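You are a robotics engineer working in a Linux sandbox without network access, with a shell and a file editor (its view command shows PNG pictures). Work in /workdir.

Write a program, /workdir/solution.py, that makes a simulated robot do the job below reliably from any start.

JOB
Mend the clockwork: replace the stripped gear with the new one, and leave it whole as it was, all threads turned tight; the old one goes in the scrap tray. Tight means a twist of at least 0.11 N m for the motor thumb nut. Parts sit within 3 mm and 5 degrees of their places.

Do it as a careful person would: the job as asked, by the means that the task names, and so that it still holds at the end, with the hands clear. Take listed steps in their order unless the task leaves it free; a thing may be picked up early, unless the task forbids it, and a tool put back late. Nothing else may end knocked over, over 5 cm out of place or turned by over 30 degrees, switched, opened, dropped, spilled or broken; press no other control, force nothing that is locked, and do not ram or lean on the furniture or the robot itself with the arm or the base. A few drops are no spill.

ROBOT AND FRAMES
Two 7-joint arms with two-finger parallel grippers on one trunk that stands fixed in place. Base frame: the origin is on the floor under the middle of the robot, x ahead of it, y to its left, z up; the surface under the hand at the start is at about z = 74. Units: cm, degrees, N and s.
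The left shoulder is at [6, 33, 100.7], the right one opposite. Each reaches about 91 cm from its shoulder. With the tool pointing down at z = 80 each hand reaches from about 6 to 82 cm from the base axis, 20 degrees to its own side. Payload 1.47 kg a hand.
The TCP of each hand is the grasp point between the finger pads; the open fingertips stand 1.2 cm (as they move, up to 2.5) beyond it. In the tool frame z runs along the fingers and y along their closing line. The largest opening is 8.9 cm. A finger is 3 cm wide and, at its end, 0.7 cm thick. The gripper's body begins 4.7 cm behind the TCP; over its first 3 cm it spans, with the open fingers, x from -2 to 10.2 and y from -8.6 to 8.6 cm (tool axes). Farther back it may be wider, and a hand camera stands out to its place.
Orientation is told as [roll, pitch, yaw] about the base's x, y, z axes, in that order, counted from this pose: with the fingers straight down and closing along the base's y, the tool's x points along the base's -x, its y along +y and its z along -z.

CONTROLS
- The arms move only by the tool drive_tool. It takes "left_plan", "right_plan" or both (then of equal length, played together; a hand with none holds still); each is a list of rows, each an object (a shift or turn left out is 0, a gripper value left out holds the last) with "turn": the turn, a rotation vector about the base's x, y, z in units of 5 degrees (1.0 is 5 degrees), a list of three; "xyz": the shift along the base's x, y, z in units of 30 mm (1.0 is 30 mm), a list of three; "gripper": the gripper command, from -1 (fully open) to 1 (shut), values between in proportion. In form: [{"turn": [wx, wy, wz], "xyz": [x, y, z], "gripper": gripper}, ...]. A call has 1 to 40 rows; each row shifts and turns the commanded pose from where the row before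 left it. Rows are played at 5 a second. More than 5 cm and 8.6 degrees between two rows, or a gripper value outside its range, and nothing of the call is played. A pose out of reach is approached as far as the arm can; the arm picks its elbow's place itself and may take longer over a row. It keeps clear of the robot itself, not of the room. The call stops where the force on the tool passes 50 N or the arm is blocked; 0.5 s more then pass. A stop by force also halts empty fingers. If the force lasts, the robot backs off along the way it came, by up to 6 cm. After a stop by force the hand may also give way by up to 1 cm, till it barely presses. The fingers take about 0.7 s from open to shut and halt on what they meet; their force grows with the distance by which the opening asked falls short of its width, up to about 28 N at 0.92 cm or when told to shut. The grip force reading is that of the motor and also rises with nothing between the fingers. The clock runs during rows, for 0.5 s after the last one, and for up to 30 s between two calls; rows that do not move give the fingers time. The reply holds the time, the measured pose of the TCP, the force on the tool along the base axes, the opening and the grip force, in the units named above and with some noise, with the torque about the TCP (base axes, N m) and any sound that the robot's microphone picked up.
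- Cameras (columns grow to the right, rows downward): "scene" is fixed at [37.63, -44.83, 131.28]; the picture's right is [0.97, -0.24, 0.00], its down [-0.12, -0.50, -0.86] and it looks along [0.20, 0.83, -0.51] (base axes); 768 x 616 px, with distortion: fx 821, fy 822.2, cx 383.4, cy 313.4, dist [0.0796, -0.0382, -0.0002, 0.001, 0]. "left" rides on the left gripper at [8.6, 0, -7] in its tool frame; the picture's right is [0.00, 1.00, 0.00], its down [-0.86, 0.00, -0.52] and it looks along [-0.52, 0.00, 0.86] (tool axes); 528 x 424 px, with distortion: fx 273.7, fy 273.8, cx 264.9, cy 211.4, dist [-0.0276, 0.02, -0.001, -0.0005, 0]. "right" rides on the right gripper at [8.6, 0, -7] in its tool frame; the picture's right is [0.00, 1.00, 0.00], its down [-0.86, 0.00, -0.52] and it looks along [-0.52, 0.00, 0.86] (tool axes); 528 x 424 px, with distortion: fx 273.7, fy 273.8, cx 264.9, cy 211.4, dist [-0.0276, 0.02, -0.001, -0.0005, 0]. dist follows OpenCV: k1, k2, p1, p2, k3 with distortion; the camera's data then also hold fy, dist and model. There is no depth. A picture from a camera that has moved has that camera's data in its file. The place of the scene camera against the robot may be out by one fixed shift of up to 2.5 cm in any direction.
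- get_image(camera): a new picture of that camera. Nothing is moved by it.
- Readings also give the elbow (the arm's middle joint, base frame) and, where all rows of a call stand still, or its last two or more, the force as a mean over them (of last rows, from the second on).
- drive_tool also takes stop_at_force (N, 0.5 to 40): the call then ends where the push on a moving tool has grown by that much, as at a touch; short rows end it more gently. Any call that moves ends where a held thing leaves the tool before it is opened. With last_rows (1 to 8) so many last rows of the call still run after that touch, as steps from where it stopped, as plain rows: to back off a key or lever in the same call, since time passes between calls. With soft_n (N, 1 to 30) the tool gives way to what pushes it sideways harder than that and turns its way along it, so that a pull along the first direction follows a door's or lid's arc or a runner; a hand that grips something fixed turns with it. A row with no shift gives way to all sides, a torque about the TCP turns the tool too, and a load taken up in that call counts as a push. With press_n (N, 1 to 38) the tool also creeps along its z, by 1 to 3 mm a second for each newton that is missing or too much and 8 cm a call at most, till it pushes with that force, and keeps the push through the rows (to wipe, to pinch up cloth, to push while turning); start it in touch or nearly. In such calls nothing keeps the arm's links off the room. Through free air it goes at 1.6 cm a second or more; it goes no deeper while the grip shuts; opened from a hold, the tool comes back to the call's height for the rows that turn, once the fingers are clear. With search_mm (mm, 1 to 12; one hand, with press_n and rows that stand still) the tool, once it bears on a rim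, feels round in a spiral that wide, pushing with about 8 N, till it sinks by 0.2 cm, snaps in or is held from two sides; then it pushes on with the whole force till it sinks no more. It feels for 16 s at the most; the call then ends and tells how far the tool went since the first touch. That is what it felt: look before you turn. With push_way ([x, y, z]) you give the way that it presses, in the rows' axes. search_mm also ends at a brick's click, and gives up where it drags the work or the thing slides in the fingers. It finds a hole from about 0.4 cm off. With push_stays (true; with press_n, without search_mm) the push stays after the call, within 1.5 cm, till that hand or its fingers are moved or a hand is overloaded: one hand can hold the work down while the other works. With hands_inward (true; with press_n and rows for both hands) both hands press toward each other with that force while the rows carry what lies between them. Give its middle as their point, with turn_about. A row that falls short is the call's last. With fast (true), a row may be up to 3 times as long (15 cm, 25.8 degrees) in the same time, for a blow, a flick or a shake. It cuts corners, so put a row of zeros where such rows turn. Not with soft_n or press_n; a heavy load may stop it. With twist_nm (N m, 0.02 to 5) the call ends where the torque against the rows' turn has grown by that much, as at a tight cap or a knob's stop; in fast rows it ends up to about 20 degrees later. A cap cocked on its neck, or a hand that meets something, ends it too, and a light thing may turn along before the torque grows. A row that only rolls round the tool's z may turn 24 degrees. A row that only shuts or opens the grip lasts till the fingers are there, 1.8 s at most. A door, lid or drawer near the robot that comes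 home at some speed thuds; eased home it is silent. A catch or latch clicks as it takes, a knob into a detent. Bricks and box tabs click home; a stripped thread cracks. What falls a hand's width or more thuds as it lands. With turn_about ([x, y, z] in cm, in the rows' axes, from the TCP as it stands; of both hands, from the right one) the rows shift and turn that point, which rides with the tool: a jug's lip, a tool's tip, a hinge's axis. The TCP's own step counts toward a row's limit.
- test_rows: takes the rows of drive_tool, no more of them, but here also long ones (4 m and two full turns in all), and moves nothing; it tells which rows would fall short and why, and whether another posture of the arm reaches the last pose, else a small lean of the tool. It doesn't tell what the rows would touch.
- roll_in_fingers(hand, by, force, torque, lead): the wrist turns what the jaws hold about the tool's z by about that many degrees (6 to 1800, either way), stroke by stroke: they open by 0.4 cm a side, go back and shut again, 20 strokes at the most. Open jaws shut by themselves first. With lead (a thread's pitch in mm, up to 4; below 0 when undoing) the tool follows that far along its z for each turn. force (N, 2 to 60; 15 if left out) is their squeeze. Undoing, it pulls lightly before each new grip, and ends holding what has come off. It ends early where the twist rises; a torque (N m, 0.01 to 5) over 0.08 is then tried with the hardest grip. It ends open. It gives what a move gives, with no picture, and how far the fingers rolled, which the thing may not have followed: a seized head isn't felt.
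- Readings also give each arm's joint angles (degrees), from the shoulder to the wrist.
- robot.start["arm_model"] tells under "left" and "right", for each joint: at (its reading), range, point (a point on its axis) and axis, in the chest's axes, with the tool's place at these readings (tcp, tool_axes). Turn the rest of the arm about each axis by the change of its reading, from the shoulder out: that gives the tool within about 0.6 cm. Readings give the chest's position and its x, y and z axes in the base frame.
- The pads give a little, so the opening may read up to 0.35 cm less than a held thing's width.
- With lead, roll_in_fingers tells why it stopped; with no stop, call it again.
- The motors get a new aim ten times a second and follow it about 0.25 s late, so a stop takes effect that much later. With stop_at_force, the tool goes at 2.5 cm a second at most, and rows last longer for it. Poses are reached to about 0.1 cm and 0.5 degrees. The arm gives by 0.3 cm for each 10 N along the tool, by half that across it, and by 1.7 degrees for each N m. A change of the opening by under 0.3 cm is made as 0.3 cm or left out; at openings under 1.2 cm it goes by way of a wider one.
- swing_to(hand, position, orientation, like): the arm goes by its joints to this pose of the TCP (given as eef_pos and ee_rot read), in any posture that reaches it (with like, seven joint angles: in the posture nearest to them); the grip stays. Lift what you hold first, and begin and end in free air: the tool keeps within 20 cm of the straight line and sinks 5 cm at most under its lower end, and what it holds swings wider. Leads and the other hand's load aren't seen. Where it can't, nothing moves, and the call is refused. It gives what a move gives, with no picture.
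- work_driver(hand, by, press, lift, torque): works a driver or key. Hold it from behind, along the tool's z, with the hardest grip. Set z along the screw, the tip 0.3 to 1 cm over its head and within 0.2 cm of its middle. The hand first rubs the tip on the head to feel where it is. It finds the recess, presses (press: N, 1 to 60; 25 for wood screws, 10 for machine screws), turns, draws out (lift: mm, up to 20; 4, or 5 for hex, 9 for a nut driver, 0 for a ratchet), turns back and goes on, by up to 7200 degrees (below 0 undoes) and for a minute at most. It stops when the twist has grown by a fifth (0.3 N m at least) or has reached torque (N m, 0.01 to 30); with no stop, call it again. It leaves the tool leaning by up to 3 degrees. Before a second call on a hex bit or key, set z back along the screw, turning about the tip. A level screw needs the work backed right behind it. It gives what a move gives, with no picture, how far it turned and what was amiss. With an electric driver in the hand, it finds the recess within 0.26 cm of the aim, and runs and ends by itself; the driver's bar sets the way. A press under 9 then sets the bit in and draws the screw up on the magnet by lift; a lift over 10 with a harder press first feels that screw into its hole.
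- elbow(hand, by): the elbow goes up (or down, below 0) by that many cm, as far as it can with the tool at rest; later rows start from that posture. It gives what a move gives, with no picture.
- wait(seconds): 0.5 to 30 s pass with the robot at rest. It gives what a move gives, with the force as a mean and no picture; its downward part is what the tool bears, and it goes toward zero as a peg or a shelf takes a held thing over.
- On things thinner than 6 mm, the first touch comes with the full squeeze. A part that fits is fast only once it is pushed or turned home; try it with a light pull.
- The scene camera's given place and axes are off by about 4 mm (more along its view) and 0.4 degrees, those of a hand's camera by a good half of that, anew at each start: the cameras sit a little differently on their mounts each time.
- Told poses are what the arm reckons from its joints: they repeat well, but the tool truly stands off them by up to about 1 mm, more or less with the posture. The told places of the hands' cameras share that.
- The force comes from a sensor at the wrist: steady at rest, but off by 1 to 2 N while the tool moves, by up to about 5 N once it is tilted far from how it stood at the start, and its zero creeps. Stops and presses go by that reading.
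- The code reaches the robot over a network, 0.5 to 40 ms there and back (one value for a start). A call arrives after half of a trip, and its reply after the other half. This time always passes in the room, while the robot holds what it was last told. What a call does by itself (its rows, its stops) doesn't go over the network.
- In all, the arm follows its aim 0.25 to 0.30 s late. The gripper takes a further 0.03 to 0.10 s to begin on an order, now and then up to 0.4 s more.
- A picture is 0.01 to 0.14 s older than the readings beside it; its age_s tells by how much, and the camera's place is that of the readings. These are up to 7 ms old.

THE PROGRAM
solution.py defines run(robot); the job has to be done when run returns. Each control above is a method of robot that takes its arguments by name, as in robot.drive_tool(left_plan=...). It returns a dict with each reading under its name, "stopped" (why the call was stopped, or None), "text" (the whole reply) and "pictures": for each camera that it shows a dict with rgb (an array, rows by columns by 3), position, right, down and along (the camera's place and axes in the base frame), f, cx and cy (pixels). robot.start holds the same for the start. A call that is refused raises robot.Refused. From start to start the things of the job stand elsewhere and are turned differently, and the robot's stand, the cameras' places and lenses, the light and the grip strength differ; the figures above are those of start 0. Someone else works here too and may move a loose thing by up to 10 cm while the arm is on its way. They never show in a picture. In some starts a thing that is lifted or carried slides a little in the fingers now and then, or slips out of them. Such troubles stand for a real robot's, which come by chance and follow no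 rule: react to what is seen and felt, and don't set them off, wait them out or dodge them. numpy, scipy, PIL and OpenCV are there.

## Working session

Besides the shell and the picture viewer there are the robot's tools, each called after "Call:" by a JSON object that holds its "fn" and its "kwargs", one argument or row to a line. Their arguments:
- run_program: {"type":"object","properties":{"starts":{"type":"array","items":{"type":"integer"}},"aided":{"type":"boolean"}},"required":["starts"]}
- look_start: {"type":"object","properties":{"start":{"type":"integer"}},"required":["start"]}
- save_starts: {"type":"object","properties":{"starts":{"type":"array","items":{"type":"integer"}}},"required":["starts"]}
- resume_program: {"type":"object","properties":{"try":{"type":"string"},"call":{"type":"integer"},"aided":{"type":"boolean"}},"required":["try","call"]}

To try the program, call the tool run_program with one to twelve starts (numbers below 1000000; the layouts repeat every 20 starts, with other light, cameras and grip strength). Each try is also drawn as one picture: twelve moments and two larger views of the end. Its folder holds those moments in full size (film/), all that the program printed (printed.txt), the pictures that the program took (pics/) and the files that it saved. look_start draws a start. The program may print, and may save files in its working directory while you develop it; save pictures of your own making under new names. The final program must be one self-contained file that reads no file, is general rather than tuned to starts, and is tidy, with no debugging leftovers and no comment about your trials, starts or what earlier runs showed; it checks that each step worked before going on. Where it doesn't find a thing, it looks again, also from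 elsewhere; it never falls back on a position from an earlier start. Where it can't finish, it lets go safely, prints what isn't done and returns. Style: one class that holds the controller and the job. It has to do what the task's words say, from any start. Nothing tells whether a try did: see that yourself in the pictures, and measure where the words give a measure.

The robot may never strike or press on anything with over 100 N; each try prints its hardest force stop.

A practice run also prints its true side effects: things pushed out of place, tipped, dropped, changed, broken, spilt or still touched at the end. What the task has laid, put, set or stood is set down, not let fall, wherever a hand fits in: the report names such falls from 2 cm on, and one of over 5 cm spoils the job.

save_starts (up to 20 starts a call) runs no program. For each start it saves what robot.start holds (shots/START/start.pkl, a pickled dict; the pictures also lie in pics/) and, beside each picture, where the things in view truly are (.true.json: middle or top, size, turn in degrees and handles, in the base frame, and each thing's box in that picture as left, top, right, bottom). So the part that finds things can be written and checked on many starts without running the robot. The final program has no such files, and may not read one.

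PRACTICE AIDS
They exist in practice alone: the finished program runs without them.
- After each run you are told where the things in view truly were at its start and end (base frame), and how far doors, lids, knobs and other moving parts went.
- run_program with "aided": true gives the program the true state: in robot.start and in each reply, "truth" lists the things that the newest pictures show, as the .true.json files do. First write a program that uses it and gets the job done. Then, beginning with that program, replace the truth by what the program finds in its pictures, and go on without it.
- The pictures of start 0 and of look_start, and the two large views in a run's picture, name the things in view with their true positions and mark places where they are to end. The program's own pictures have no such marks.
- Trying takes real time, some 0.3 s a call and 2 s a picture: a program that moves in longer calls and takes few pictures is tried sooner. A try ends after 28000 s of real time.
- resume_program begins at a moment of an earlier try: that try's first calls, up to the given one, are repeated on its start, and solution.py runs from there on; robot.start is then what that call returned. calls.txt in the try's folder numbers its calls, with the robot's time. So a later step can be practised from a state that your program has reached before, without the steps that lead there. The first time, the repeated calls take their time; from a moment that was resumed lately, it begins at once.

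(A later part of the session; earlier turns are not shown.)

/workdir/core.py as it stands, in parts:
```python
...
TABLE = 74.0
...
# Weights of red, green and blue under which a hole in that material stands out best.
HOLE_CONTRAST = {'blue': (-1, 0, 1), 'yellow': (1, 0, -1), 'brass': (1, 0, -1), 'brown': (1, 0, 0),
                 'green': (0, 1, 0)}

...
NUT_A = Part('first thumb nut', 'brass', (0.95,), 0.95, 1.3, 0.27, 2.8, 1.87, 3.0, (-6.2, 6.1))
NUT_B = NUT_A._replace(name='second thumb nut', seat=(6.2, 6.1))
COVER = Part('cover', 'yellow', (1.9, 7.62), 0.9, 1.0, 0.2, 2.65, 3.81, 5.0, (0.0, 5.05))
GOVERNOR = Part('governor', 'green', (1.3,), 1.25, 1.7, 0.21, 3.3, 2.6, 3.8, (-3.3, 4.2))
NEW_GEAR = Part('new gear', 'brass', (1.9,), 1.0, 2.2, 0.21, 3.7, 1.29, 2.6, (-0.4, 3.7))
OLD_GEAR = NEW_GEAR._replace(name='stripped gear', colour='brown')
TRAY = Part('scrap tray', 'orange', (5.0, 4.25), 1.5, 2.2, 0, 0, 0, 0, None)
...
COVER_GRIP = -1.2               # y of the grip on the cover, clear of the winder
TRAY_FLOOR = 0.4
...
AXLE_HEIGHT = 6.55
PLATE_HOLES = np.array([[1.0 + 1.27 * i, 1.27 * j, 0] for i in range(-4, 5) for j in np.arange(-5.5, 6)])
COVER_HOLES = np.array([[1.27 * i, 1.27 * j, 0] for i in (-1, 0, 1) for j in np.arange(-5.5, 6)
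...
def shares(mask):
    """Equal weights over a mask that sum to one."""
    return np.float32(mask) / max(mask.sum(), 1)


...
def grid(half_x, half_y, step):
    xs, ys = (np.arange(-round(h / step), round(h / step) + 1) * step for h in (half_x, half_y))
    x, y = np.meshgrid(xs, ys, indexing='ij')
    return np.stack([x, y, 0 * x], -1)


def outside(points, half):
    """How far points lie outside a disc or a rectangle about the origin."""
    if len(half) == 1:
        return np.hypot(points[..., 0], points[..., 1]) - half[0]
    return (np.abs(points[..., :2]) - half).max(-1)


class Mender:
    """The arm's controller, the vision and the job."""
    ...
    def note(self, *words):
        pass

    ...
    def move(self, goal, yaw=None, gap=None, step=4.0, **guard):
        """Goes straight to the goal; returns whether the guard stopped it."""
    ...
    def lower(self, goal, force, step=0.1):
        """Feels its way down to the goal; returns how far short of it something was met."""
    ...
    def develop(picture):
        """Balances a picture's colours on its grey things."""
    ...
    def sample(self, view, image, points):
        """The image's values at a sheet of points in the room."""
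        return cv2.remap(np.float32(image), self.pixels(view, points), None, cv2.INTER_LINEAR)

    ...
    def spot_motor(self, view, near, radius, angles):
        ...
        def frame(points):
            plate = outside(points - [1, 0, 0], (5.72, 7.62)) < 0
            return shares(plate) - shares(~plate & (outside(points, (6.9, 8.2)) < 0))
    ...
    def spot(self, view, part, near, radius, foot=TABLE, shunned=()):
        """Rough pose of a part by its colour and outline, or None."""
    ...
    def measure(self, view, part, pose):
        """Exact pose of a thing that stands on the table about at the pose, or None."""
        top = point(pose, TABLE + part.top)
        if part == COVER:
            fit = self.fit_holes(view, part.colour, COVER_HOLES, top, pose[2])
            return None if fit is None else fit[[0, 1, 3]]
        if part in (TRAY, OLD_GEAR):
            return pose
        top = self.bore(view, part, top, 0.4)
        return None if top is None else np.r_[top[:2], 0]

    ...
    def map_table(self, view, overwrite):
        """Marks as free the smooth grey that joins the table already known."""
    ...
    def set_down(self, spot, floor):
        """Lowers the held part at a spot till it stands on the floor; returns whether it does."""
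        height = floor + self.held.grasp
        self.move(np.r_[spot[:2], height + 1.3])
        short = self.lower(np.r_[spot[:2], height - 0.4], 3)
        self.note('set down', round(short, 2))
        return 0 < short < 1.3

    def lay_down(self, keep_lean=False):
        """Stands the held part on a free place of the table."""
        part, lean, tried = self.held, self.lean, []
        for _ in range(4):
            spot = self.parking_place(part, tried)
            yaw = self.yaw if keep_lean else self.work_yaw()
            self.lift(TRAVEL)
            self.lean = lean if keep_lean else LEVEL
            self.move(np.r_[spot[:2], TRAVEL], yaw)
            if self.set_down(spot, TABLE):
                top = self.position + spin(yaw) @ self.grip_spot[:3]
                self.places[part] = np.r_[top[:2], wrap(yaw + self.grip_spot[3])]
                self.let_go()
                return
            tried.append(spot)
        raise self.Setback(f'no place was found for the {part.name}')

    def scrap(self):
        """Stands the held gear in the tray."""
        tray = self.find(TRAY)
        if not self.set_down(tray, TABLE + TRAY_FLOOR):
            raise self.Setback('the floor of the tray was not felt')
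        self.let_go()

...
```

```bash
cd /workdir && cat t4.py | head -80; ls runs; ls runs/011_start9 | head -80; cat pm.py
```

```text
import pickle,glob,numpy as np,cv2,sys,time
from core import *
np.set_printoptions(precision=2,suppress=True,linewidth=200)
L=lambda f: pickle.load(open(f,'rb'))
class R: pass
M=L('mounts.pkl')
P={p.name:p for p in (NUT_A,COVER,GOVERNOR,NEW_GEAR,OLD_GEAR,TRAY)}
for st in (2,16):
    r=R(); r.start=L(f'shots/{st}/start.pkl'); m=Mender(r); m.mount=M[st]; m.note=lambda *a: print('      ',*a)
    fs=sorted(glob.glob(f'runs/008_start{st}/*.pkl'))
    m.motor=np.r_[[t['centre'] for t in L(fs[8])['truth'] if t['name']=='motor base'][0][:2],0]; m0=m.motor.copy()
    m.free=np.abs(m.beyond(m.motor,(7,8.2))-2)<0.6
    for i,f in enumerate(fs):
        o=L(f); m.state=o['state']; m.aim=m.measured_aim(-90); n=f.split('/')[-1][:-4]
        if any(k in n for k in ('low','set_','round','grip_','over_','fit_')): continue
        t=time.time(); v=m.develop(o['pictures']['left']); m.map_table(v,i>8); out=''
        if i<3:
            print(n,m.spot_motor(v,m.position,30,range(-180,180,6)),round(time.time()-t,1))
            for p in (TRAY,NEW_GEAR): m.spot(v,p,m.motor,40)
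            continue
        if 'above' not in n and n[4:]!='gear' and 'high_new' not in n and not(i>57 and 'high' in n):
            ok=m.measure_motor(v); print(n,ok,m.motor-m0,round(time.time()-t,1))
        else: print(n)
        part=[p for k,p in (('nut',NUT_A),('cover',COVER),('governor',GOVERNOR),('stripped',OLD_GEAR),('gear',NEW_GEAR)) if k in n]
        if not part: continue
        part=part[0]
        if 'held' in n or 'aim' in n:
            if part==OLD_GEAR: continue
            m.held=part; m.grip_spot=np.array([-1.2*(part==COVER),0,part.top-part.grasp,90]); m.in_hand(v); m.held=None
        elif 'above' in n or (i>49 and 'high' in n):
            if part==OLD_GEAR: part=TRAY
            s=m.spot(v,part,m.position,14)
            if s is not None: e=m.measure(v,part,s); print('       exact',e,[t['centre'] for t in o['truth'] if 'centre' in t and e is not None and np.linalg.norm(e[:2]-t['centre'][:2])<1],round(time.time()-t,1))
        elif 'high' in n or 'overnut' in n: print('       seated',m.seated(v,part if i<14 or part!=NUT_A else NUT_B))
002_start1
003_start1
004_start1
005_start1
006_start0
006_start2
006_start4
007_start4
008_start0
008_start1
008_start16
008_start2
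008_start4
008_start9
009_start2
010_start2
011_start10
011_start18
011_start3
011_start9
001_find_motor-survey-MAIN.pkl
002_calibrate-survey-MAIN.pkl
003_calibrate-survey-MAIN.pkl
004_calibrate-survey-MAIN.pkl
005_calibrate-survey-MAIN.pkl
006_calibrate-survey-MAIN.pkl
007_survey-MAIN.pkl
008_survey-MAIN.pkl
009_approach-unscrew-take.pkl
010_approach-unscrew-take.pkl
011_approach-lift_off-take.pkl
012_approach-lift_off-take.pkl
013_approach-lift_off-take.pkl
014_find-scrap-remove.pkl
015_find-pick_up-take.pkl
016_approach-offer-fit.pkl
017_offer-fit-refit.pkl
018_fit-refit-MAIN.pkl
019_find-pick_up-take.pkl
020_approach-offer-fit.pkl
021_offer-fit-refit.pkl
022_fit-refit-MAIN.pkl
023_find-pick_up-take.pkl
024_approach-offer-fit.pkl
025_offer-fit-refit.pkl
026_fit-refit-MAIN.pkl
027_find-pick_up-take.pkl
028_approach-offer-screw_on.pkl
029_offer-screw_on-refit.pkl
030_find-pick_up-take.pkl
031_approach-offer-screw_on.pkl
032_offer-screw_on-refit.pkl
033_find-pick_up-take.pkl
034_approach-offer-screw_on.pkl
035_offer-screw_on-refit.pkl
036_find-pick_up-take.pkl
037_approach-offer-screw_on.pkl
038_offer-screw_on-refit.pkl
039_find-pick_up-take.pkl
040_approach-offer-screw_on.pkl
041_offer-screw_on-refit.pkl
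calls.txt
film
film.png
log.txt
pics
printed.txt
solution.py
import sys,pickle,cv2,numpy as np
# pm.py out ncols scale files...
out,nc,sc=sys.argv[1],int(sys.argv[2]),float(sys.argv[3]); ims=[]
for f in sys.argv[4:]:
    o=pickle.load(open(f,'rb')); p=list(o['pictures'].values())[0]
    im=cv2.resize(np.ascontiguousarray(p['rgb'][...,::-1]),None,fx=sc,fy=sc,interpolation=cv2.INTER_CUBIC if sc>1 else cv2.INTER_AREA)
    cv2.putText(im,'/'.join(f.split('/')[-2:])[4:-4],(4,14),0,0.45,(0,0,255),1); ims.append(im)
while len(ims)%nc: ims.append(ims[0]*0)
cv2.imwrite(out,np.vstack([np.hstack(ims[i:i+nc]) for i in range(0,len(ims),nc)]))
```

```bash
cd /workdir && cat > crop.py <<'E'
import sys,pickle,cv2,numpy as np
# crop.py out ncols scale x0 y0 x1 y1 files
out,nc,sc=sys.argv[1],int(sys.argv[2]),float(sys.argv[3]); x0,y0,x1,y1=map(int,sys.argv[4:8]); ims=[]
for f in sys.argv[8:]:
    o=pickle.load(open(f,'rb')); p=list(o['pictures'].values())[0]
    im=cv2.resize(np.ascontiguousarray(p['rgb'][y0:y1,x0:x1,::-1]),None,fx=sc,fy=sc,interpolation=cv2.INTER_CUBIC)
    cv2.putText(im,'/'.join(f.split('/')[-2:])[4:20],(4,14),0,0.45,(0,0,255),1); ims.append(im)
while len(ims)%nc: ims.append(ims[0]*0)
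cv2.imwrite(out,np.vstack([np.hstack(ims[i:i+nc]) for i in range(0,len(ims),nc)]))
E
python3 crop.py v/a.png 6 2.5 215 200 315 330 $(ls runs/011_start{3,10,18}/*_offer-s*.pkl runs/011_start9/029*.pkl  runs/011_start9/032*.pkl runs/011_start{3,9,10,18}/017*.pkl runs/011_start{3,9,10,18}/021*.pkl)
```

```text
(no output)
```

View /workdir/v/a.png

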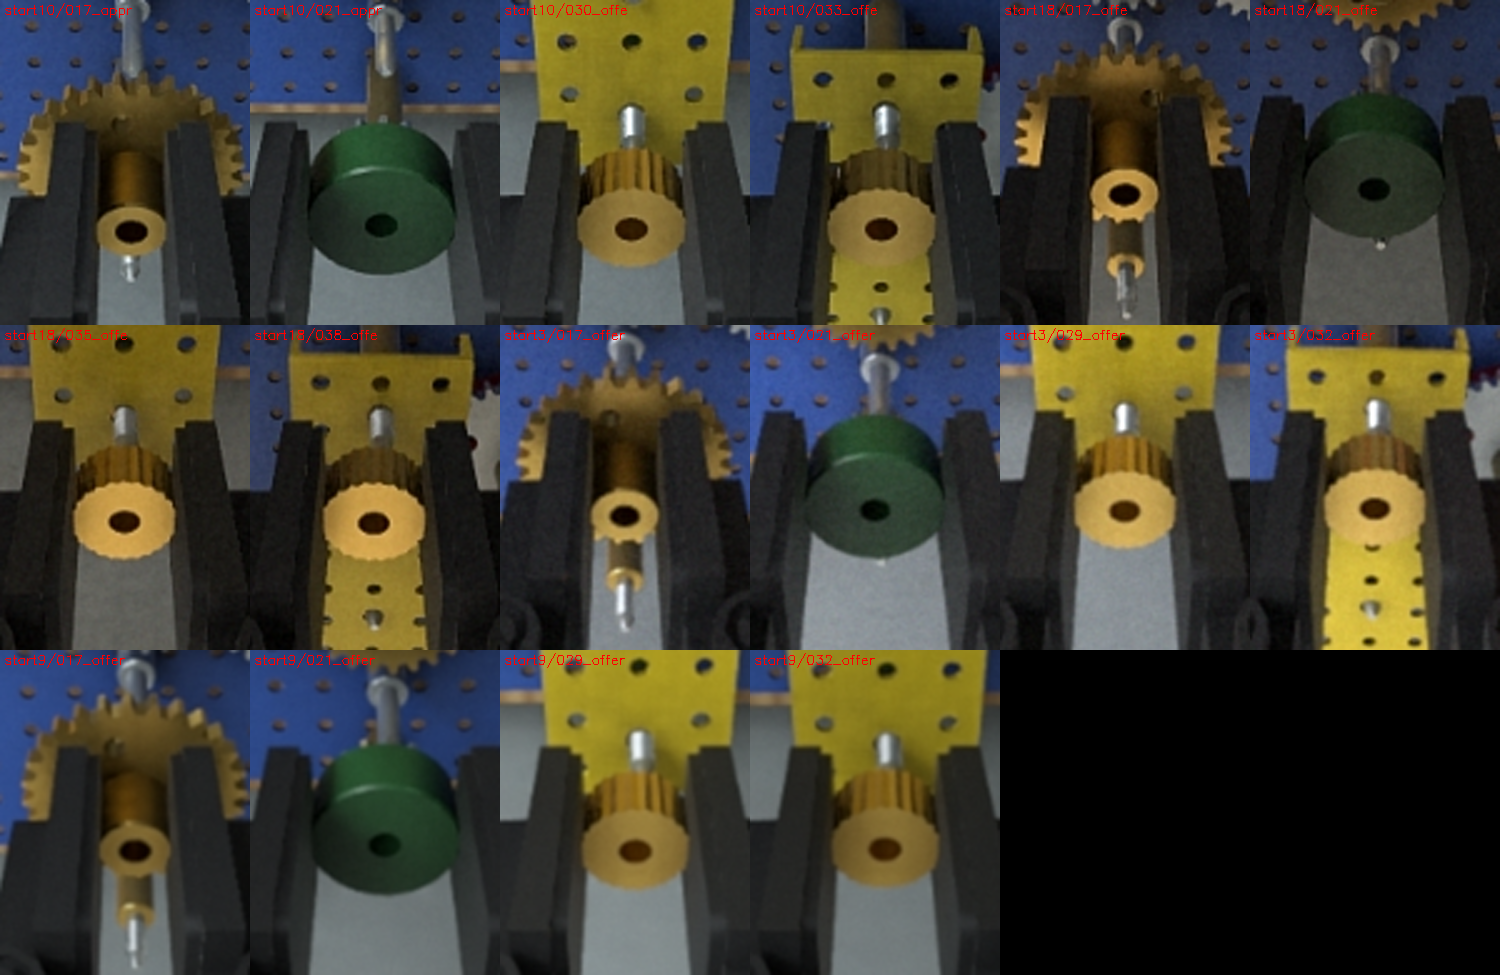

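```bash
cd /workdir && cat > t5.py <<'E'
import pickle,glob,numpy as np,cv2,sys,time
import core
from core import *
np.set_printoptions(precision=2,suppress=True,linewidth=200)
L=lambda f: pickle.load(open(f,'rb'))
class R: pass
P={p.name:p for p in (NUT_A,NUT_B,COVER,GOVERNOR,NEW_GEAR,OLD_GEAR,TRAY)}
def load(f):
    o=L(f); r=R(); r.start=o['state']; m=Mender(r); m.mount=o['mount']; m.motor=o['motor']; m.aim=o['aim']; m.held=P.get(o['held'])
    m.free=np.unpackbits(o['free'])[:m.free.size].reshape(m.free.shape)>0; m.places={P[k]:v for k,v in o['places'].items()}
    v=m.develop(o['pictures']['left'])
    if m.mount.any(): m.map_table(v,False)
    return o,m,v
if __name__=='__main__':
  for f in sorted(glob.glob('runs/011*/*_offer-[fs]*.pkl')):
    o,m,v=load(f); part=m.held
    if part==COVER: continue
    top=m.position+[0,0,part.top-part.grasp]
    out=[]
    for w in ((1,0,-1),(1,0,0),(0,1,0),(0,0,1),(1,1,1)):
        step=.04; own=grid(1.2,1.2,step); im=m.sample(v,v['rgb']@w,top+own)
        d=np.linalg.norm(grid(part.bore+.3,part.bore+.3,step),axis=2)
        disc,rim=d<=part.bore,np.abs(d-part.bore-.21)<.07
        around=np.maximum(cv2.filter2D(im,-1,shares(rim)),8); depth=1-cv2.filter2D(im,-1,shares(disc))/around
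        c=depth[22:39,22:39]; i,j=np.unravel_index(c.argmax(),c.shape)
        out.append('%.2f(%+d%+d)'%(c.max(),i-8,j-8))
    print(f[9:28],part.name[:12],*out)
E
python3 t5.py
```

```text
start10/018_offer-f new gear 0.77(+0-5) 0.85(+0-5) 0.93(+0-5) 0.96(+0-5) 0.90(+0-5)
start10/022_offer-f governor 1.27(+4-1) 0.89(+0-1) 0.74(-1-1) 0.85(+0-1) 0.81(+0-1)
start10/030_offer-s first thumb  0.42(+0-2) 0.59(+0-2) 0.69(+0-2) 0.86(+0-2) 0.67(+0-2)
start10/033_offer-s second thumb 0.51(+1-2) 0.64(+0-2) 0.75(+0-2) 0.85(+0-2) 0.72(+0-2)
start18/017_offer-f new gear 0.83(+1+0) 0.88(+1+0) 0.94(+1+0) 0.96(+1+0) 0.92(+1+0)
start18/021_offer-f governor 0.97(+0+3) 0.92(+1+1) 0.86(+0+1) 0.92(+0+1) 0.90(+0+1)
start18/035_offer-s first thumb  0.57(+1-2) 0.68(+1-2) 0.75(+1-2) 0.85(+1-2) 0.74(+1-2)
start18/038_offer-s second thumb 0.58(+0-2) 0.69(+0-2) 0.76(+0-2) 0.86(+0-2) 0.75(+0-2)
start3/017_offer-fi new gear 0.77(+1-4) 0.84(+1-4) 0.90(+1-4) 0.94(+1-4) 0.88(+1-4)
start3/021_offer-fi governor 1.04(+7+8) 0.88(+1-3) 0.79(+0-3) 0.88(+0-3) 0.84(+0-3)
start3/029_offer-sc first thumb  0.40(+1+0) 0.57(+1+0) 0.65(+1+0) 0.82(+1+0) 0.64(+1+0)
start3/032_offer-sc second thumb 0.47(+1+1) 0.61(+1+1) 0.69(+1+1) 0.80(+1+1) 0.67(+1+1)
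start9/017_offer-fi new gear 0.69(+0-3) 0.78(+0-3) 0.88(+0-3) 0.94(+0-3) 0.84(+0-3)
start9/021_offer-fi governor 1.21(+4+0) 0.81(+0-1) 0.63(-1-1) 0.78(+0-1) 0.72(+0-1)
start9/029_offer-sc first thumb  0.27(-1-1) 0.47(-1-1) 0.59(-1-1) 0.82(+0-1) 0.58(-1-1)
start9/032_offer-sc first thumb  0.26(+1+1) 0.47(+1+1) 0.60(+1+1) 0.82(+1+1) 0.57(+1+1)
start9/035_offer-sc first thumb  0.26(+0-1) 0.47(+0-1) 0.59(+0-1) 0.82(+0-1) 0.57(+0-1)
start9/038_offer-sc first thumb  0.30(+0+1) 0.48(+0+1) 0.60(+0+1) 0.81(+0+1) 0.58(+0+1)
start9/041_offer-sc first thumb  0.29(+0-2) 0.48(+0-2) 0.61(+0-2) 0.82(+0-2) 0.59(+0-2)
```

```bash
cd /workdir && for s in 18 10 3; do echo == $s; grep -E '> (in hand|set down|offer|short|SETB|tight|stop at|cover fit)' runs/011_start$s/log.txt | cut -c1-150; done; cat runs/011_start18/printed.txt | tail -20
```

```text
== 18
   > set down 0.4
   > set down 0.35
   > cover fit [ 0.11  0.   -0.   -0.08 -0.06  0.07]
   > set down 0.41
   > set down 0.41
   > set down 0.44
   > in hand [ 0.04 -0.02  0.  ]
   > offer new gear [54.94 11.27 81.46] [0.06 0.03 3.03] -0.0
   > short 0.0 [ 4.5 -0.1  0.4]
   > in hand [0.01 0.01 0.  ]
   > offer governor [54.87  8.34 81.54] [-0.04 -0.06  2.45] -0.01
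   > short 0.0 [ 4.5 -0.5  0.8]
   > in hand [ 0.01 -0.01 -0.36 -0.2  -3.14  0.69]
   > set down 1.18
   > SETBACK the cover has shifted in the fingers
   > in hand [-0.01 -0.   -0.4   0.09 -2.23  0.31]
   > set down 1.02
   > SETBACK the cover has shifted in the fingers
   > in hand [ 0.04 -0.    0.02 -0.3  -0.12 -0.02]
   > offer cover [54.87 10.43 81.67] [ 0.03 -0.06  2.63] 0.29
   > short 0.0 [ 2.6 -0.7  2.8]
   > cover fit [ 0.07 -0.02 -0.   -0.07 -0.02  0.26]
   > in hand [ 0.03 -0.04  0.  ]
   > offer first thumb nut [54.81  5.5  82.9 ] [ 0.01 -0.06  1.44] -0.02
   > short 0.08 [ 1.2 -0.1  0.3]
   > stop at 2161 [-0.13, 0.07, 0.18]
   > tight 0.23 2
   > in hand [-0.   -0.02  0.  ]
   > offer second thumb nut [54.93 17.84 82.88] [-0.03 -0.06  1.49] -0.04
   > short 0.0 [0.4 1.7 2.4]
   > stop at 2158 [0.05, 0.05, 0.18]
   > tight 0.21 6
== 10
   > set down 0.41
   > set down 0.37
   > cover fit [ 0.12 -0.02 -0.03 -0.2  -0.03  0.07]
   > set down 0.38
   > set down 0.5
   > set down 0.44
   > set down 1.5
   > set down 1.46
   > set down 0.46
   > in hand [-0.01 -0.08  0.  ]
   > offer new gear [64.92 11.35 81.32] [0.02 0.01 3.15] -0.0
   > short 0.0 [ 3.5 -0.4  0.6]
   > in hand [-0.02 -0.02  0.  ]
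   > offer governor [64.86  8.39 81.43] [0.02 0.02 2.64] 0.01
   > short 0.0 [-0.8  0.5  3.2]
   > in hand [ 0.01 -0.01  0.01 -0.08 -0.34  0.09]
   > offer cover [64.88 10.51 81.68] [ 0.01 -0.02  2.56] 0.08
   > short 0.0 [0.4 1.3 3.1]
   > cover fit [ 0.09 -0.   -0.01  0.06  0.12 -0.01]
   > in hand [ 0.01 -0.04  0.  ]
   > offer first thumb nut [64.81  5.51 82.84] [ 0.02 -0.04  1.51] 0.01
   > short 0.0 [0.7 1.3 2.9]
   > stop at 2161 [-0.03, 0.08, 0.1]
   > tight 0.21 6
   > in hand [ 0.03 -0.    0.  ]
   > offer second thumb nut [64.89 17.86 82.85] [-0.01 -0.    1.51] -0.02
   > short 0.0 [1.3 0.1 1.2]
   > stop at 2160 [-0.04, 0.11, 0.1]
   > tight 0.18 5
== 3
   > set down 0.36
   > set down 0.38
   > cover fit [ 0.11 -0.03 -0.02 -0.12  0.2   0.1 ]
   > set down 0.41
   > set down 0.5
   > set down 0.38
   > in hand [ 0.05 -0.05  0.  ]
   > offer new gear [44.95 11.36 81.35] [-0.01  0.05  3.07] 0.01
   > short 0.0 [ 4.3 -0.7  0.7]
   > in hand [ 0.01 -0.05  0.  ]
   > offer governor [44.92  8.43 81.45] [-0.03 -0.01  2.66] -0.02
   > short 0.1 [ 1.2 -0.2  0.2]
   > in hand [ 0.05 -0.01 -0.    0.24  0.19 -0.16]
   > offer cover [44.92 10.47 81.72] [ 0.02 -0.03  2.51] -0.24
   > short 0.17 [ 1.4  0.  -0.6]
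   > cover fit [ 0.07 -0.08 -0.05 -0.03  0.36  0.18]
   > in hand [0.03 0.02 0.  ]
   > offer first thumb nut [44.86  5.42 82.85] [ 0.03 -0.01  1.57] 0.31
   > short 0.12 [1.8 0.4 0.1]
   > stop at 2161 [-0.05, 0.18, 0.15]
   > tight 0.21 6
   > in hand [0.03 0.04 0.  ]
   > offer second thumb nut [44.98 17.77 82.88] [0.02 0.03 1.52] -0.04
   > short 0.08 [ 1.5 -0.3 -0.6]
   > stop at 2159 [0.05, 0.14, 0.14]
   > tight 0.21 4
the cover has shifted in the fingers
the cover has shifted in the fingers
done
```

```bash
cd /workdir && python3 - <<'E'
s=open('core.py').read()
def rep(a,b):
    global s
    assert s.count(a)==1,(s.count(a),a)
    s=s.replace(a,b)
rep("PLATE_HOLES = np.array([[1.0 + 1.27 * i,","PLATE_MIDDLE = np.array([0.9, 0.0, 0.0])\nPLATE_HOLES = PLATE_MIDDLE + np.array([[1.27 * i,")
rep("outside(points - [1, 0, 0], (5.72, 7.62))","outside(points - PLATE_MIDDLE, (5.72, 7.62))")
rep("""HOLE_CONTRAST = {'blue': (-1, 0, 1), 'yellow': (1, 0, -1), 'brass': (1, 0, -1), 'brown': (1, 0, 0),
                 'green': (0, 1, 0)}""","""HOLE_CONTRAST = {'blue': (-1, 0, 1), 'yellow': (1, 0, -1), 'brass': (0, 1, 1), 'brown': (1, 1, 0), 'green': (1, 1, 1)}""")
rep("""        if part == COVER:
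            shape += [(x - COVER_GRIP, y, -part.grasp) for x in np.linspace(-7.6, 7.6, 9) for y in (-1.9, 1.9)]
""","""        shape += [(x - COVER_GRIP * (part == COVER), y, -part.grasp) for y in (-part.half[0], part.half[0])
                  for x in np.linspace(-part.half[-1], part.half[-1], 9 if part == COVER else 3)]
""")
rep('''        """Lowers the held part at a spot till it stands on the floor; returns whether it does."""
        height = floor + self.held.grasp
        self.move(np.r_[spot[:2], height + 1.3])
        short = self.lower(np.r_[spot[:2], height - 0.4], 3)
        self.note('set down', round(short, 2))
        return 0 < short < 1.3
''','''        """Lowers the held part at a spot till it touches; returns how far above the floor that is."""
        height = floor + self.held.grasp
        self.move(np.r_[spot[:2], height + 2.4])
        early = self.lower(np.r_[spot[:2], height - 0.4], 3, step=0.2) - 0.4
        self.note('set down', round(early, 2))
        return early
''')
rep('''        part, lean, tried = self.held, self.lean, []
''','''        part, lean, tried, earlier = self.held, self.lean, [], np.inf
''')
rep('''            if self.set_down(spot, TABLE):
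                top =''','''            early = self.set_down(spot, TABLE)
            if early < 0.85 or abs(early - earlier) < 0.15:
                top =''')
rep('''            tried.append(spot)
''','''            tried.append(spot)
            earlier = early
''')
rep('''        if not self.set_down(tray, TABLE + TRAY_FLOOR):''','''        if self.set_down(tray, TABLE + TRAY_FLOOR) > 1.2:''')
open('core.py','w').write(s)
E
cat core.py dev/tail.py > solution.py; python3 -c "import core"
```

```text
(no output)
```

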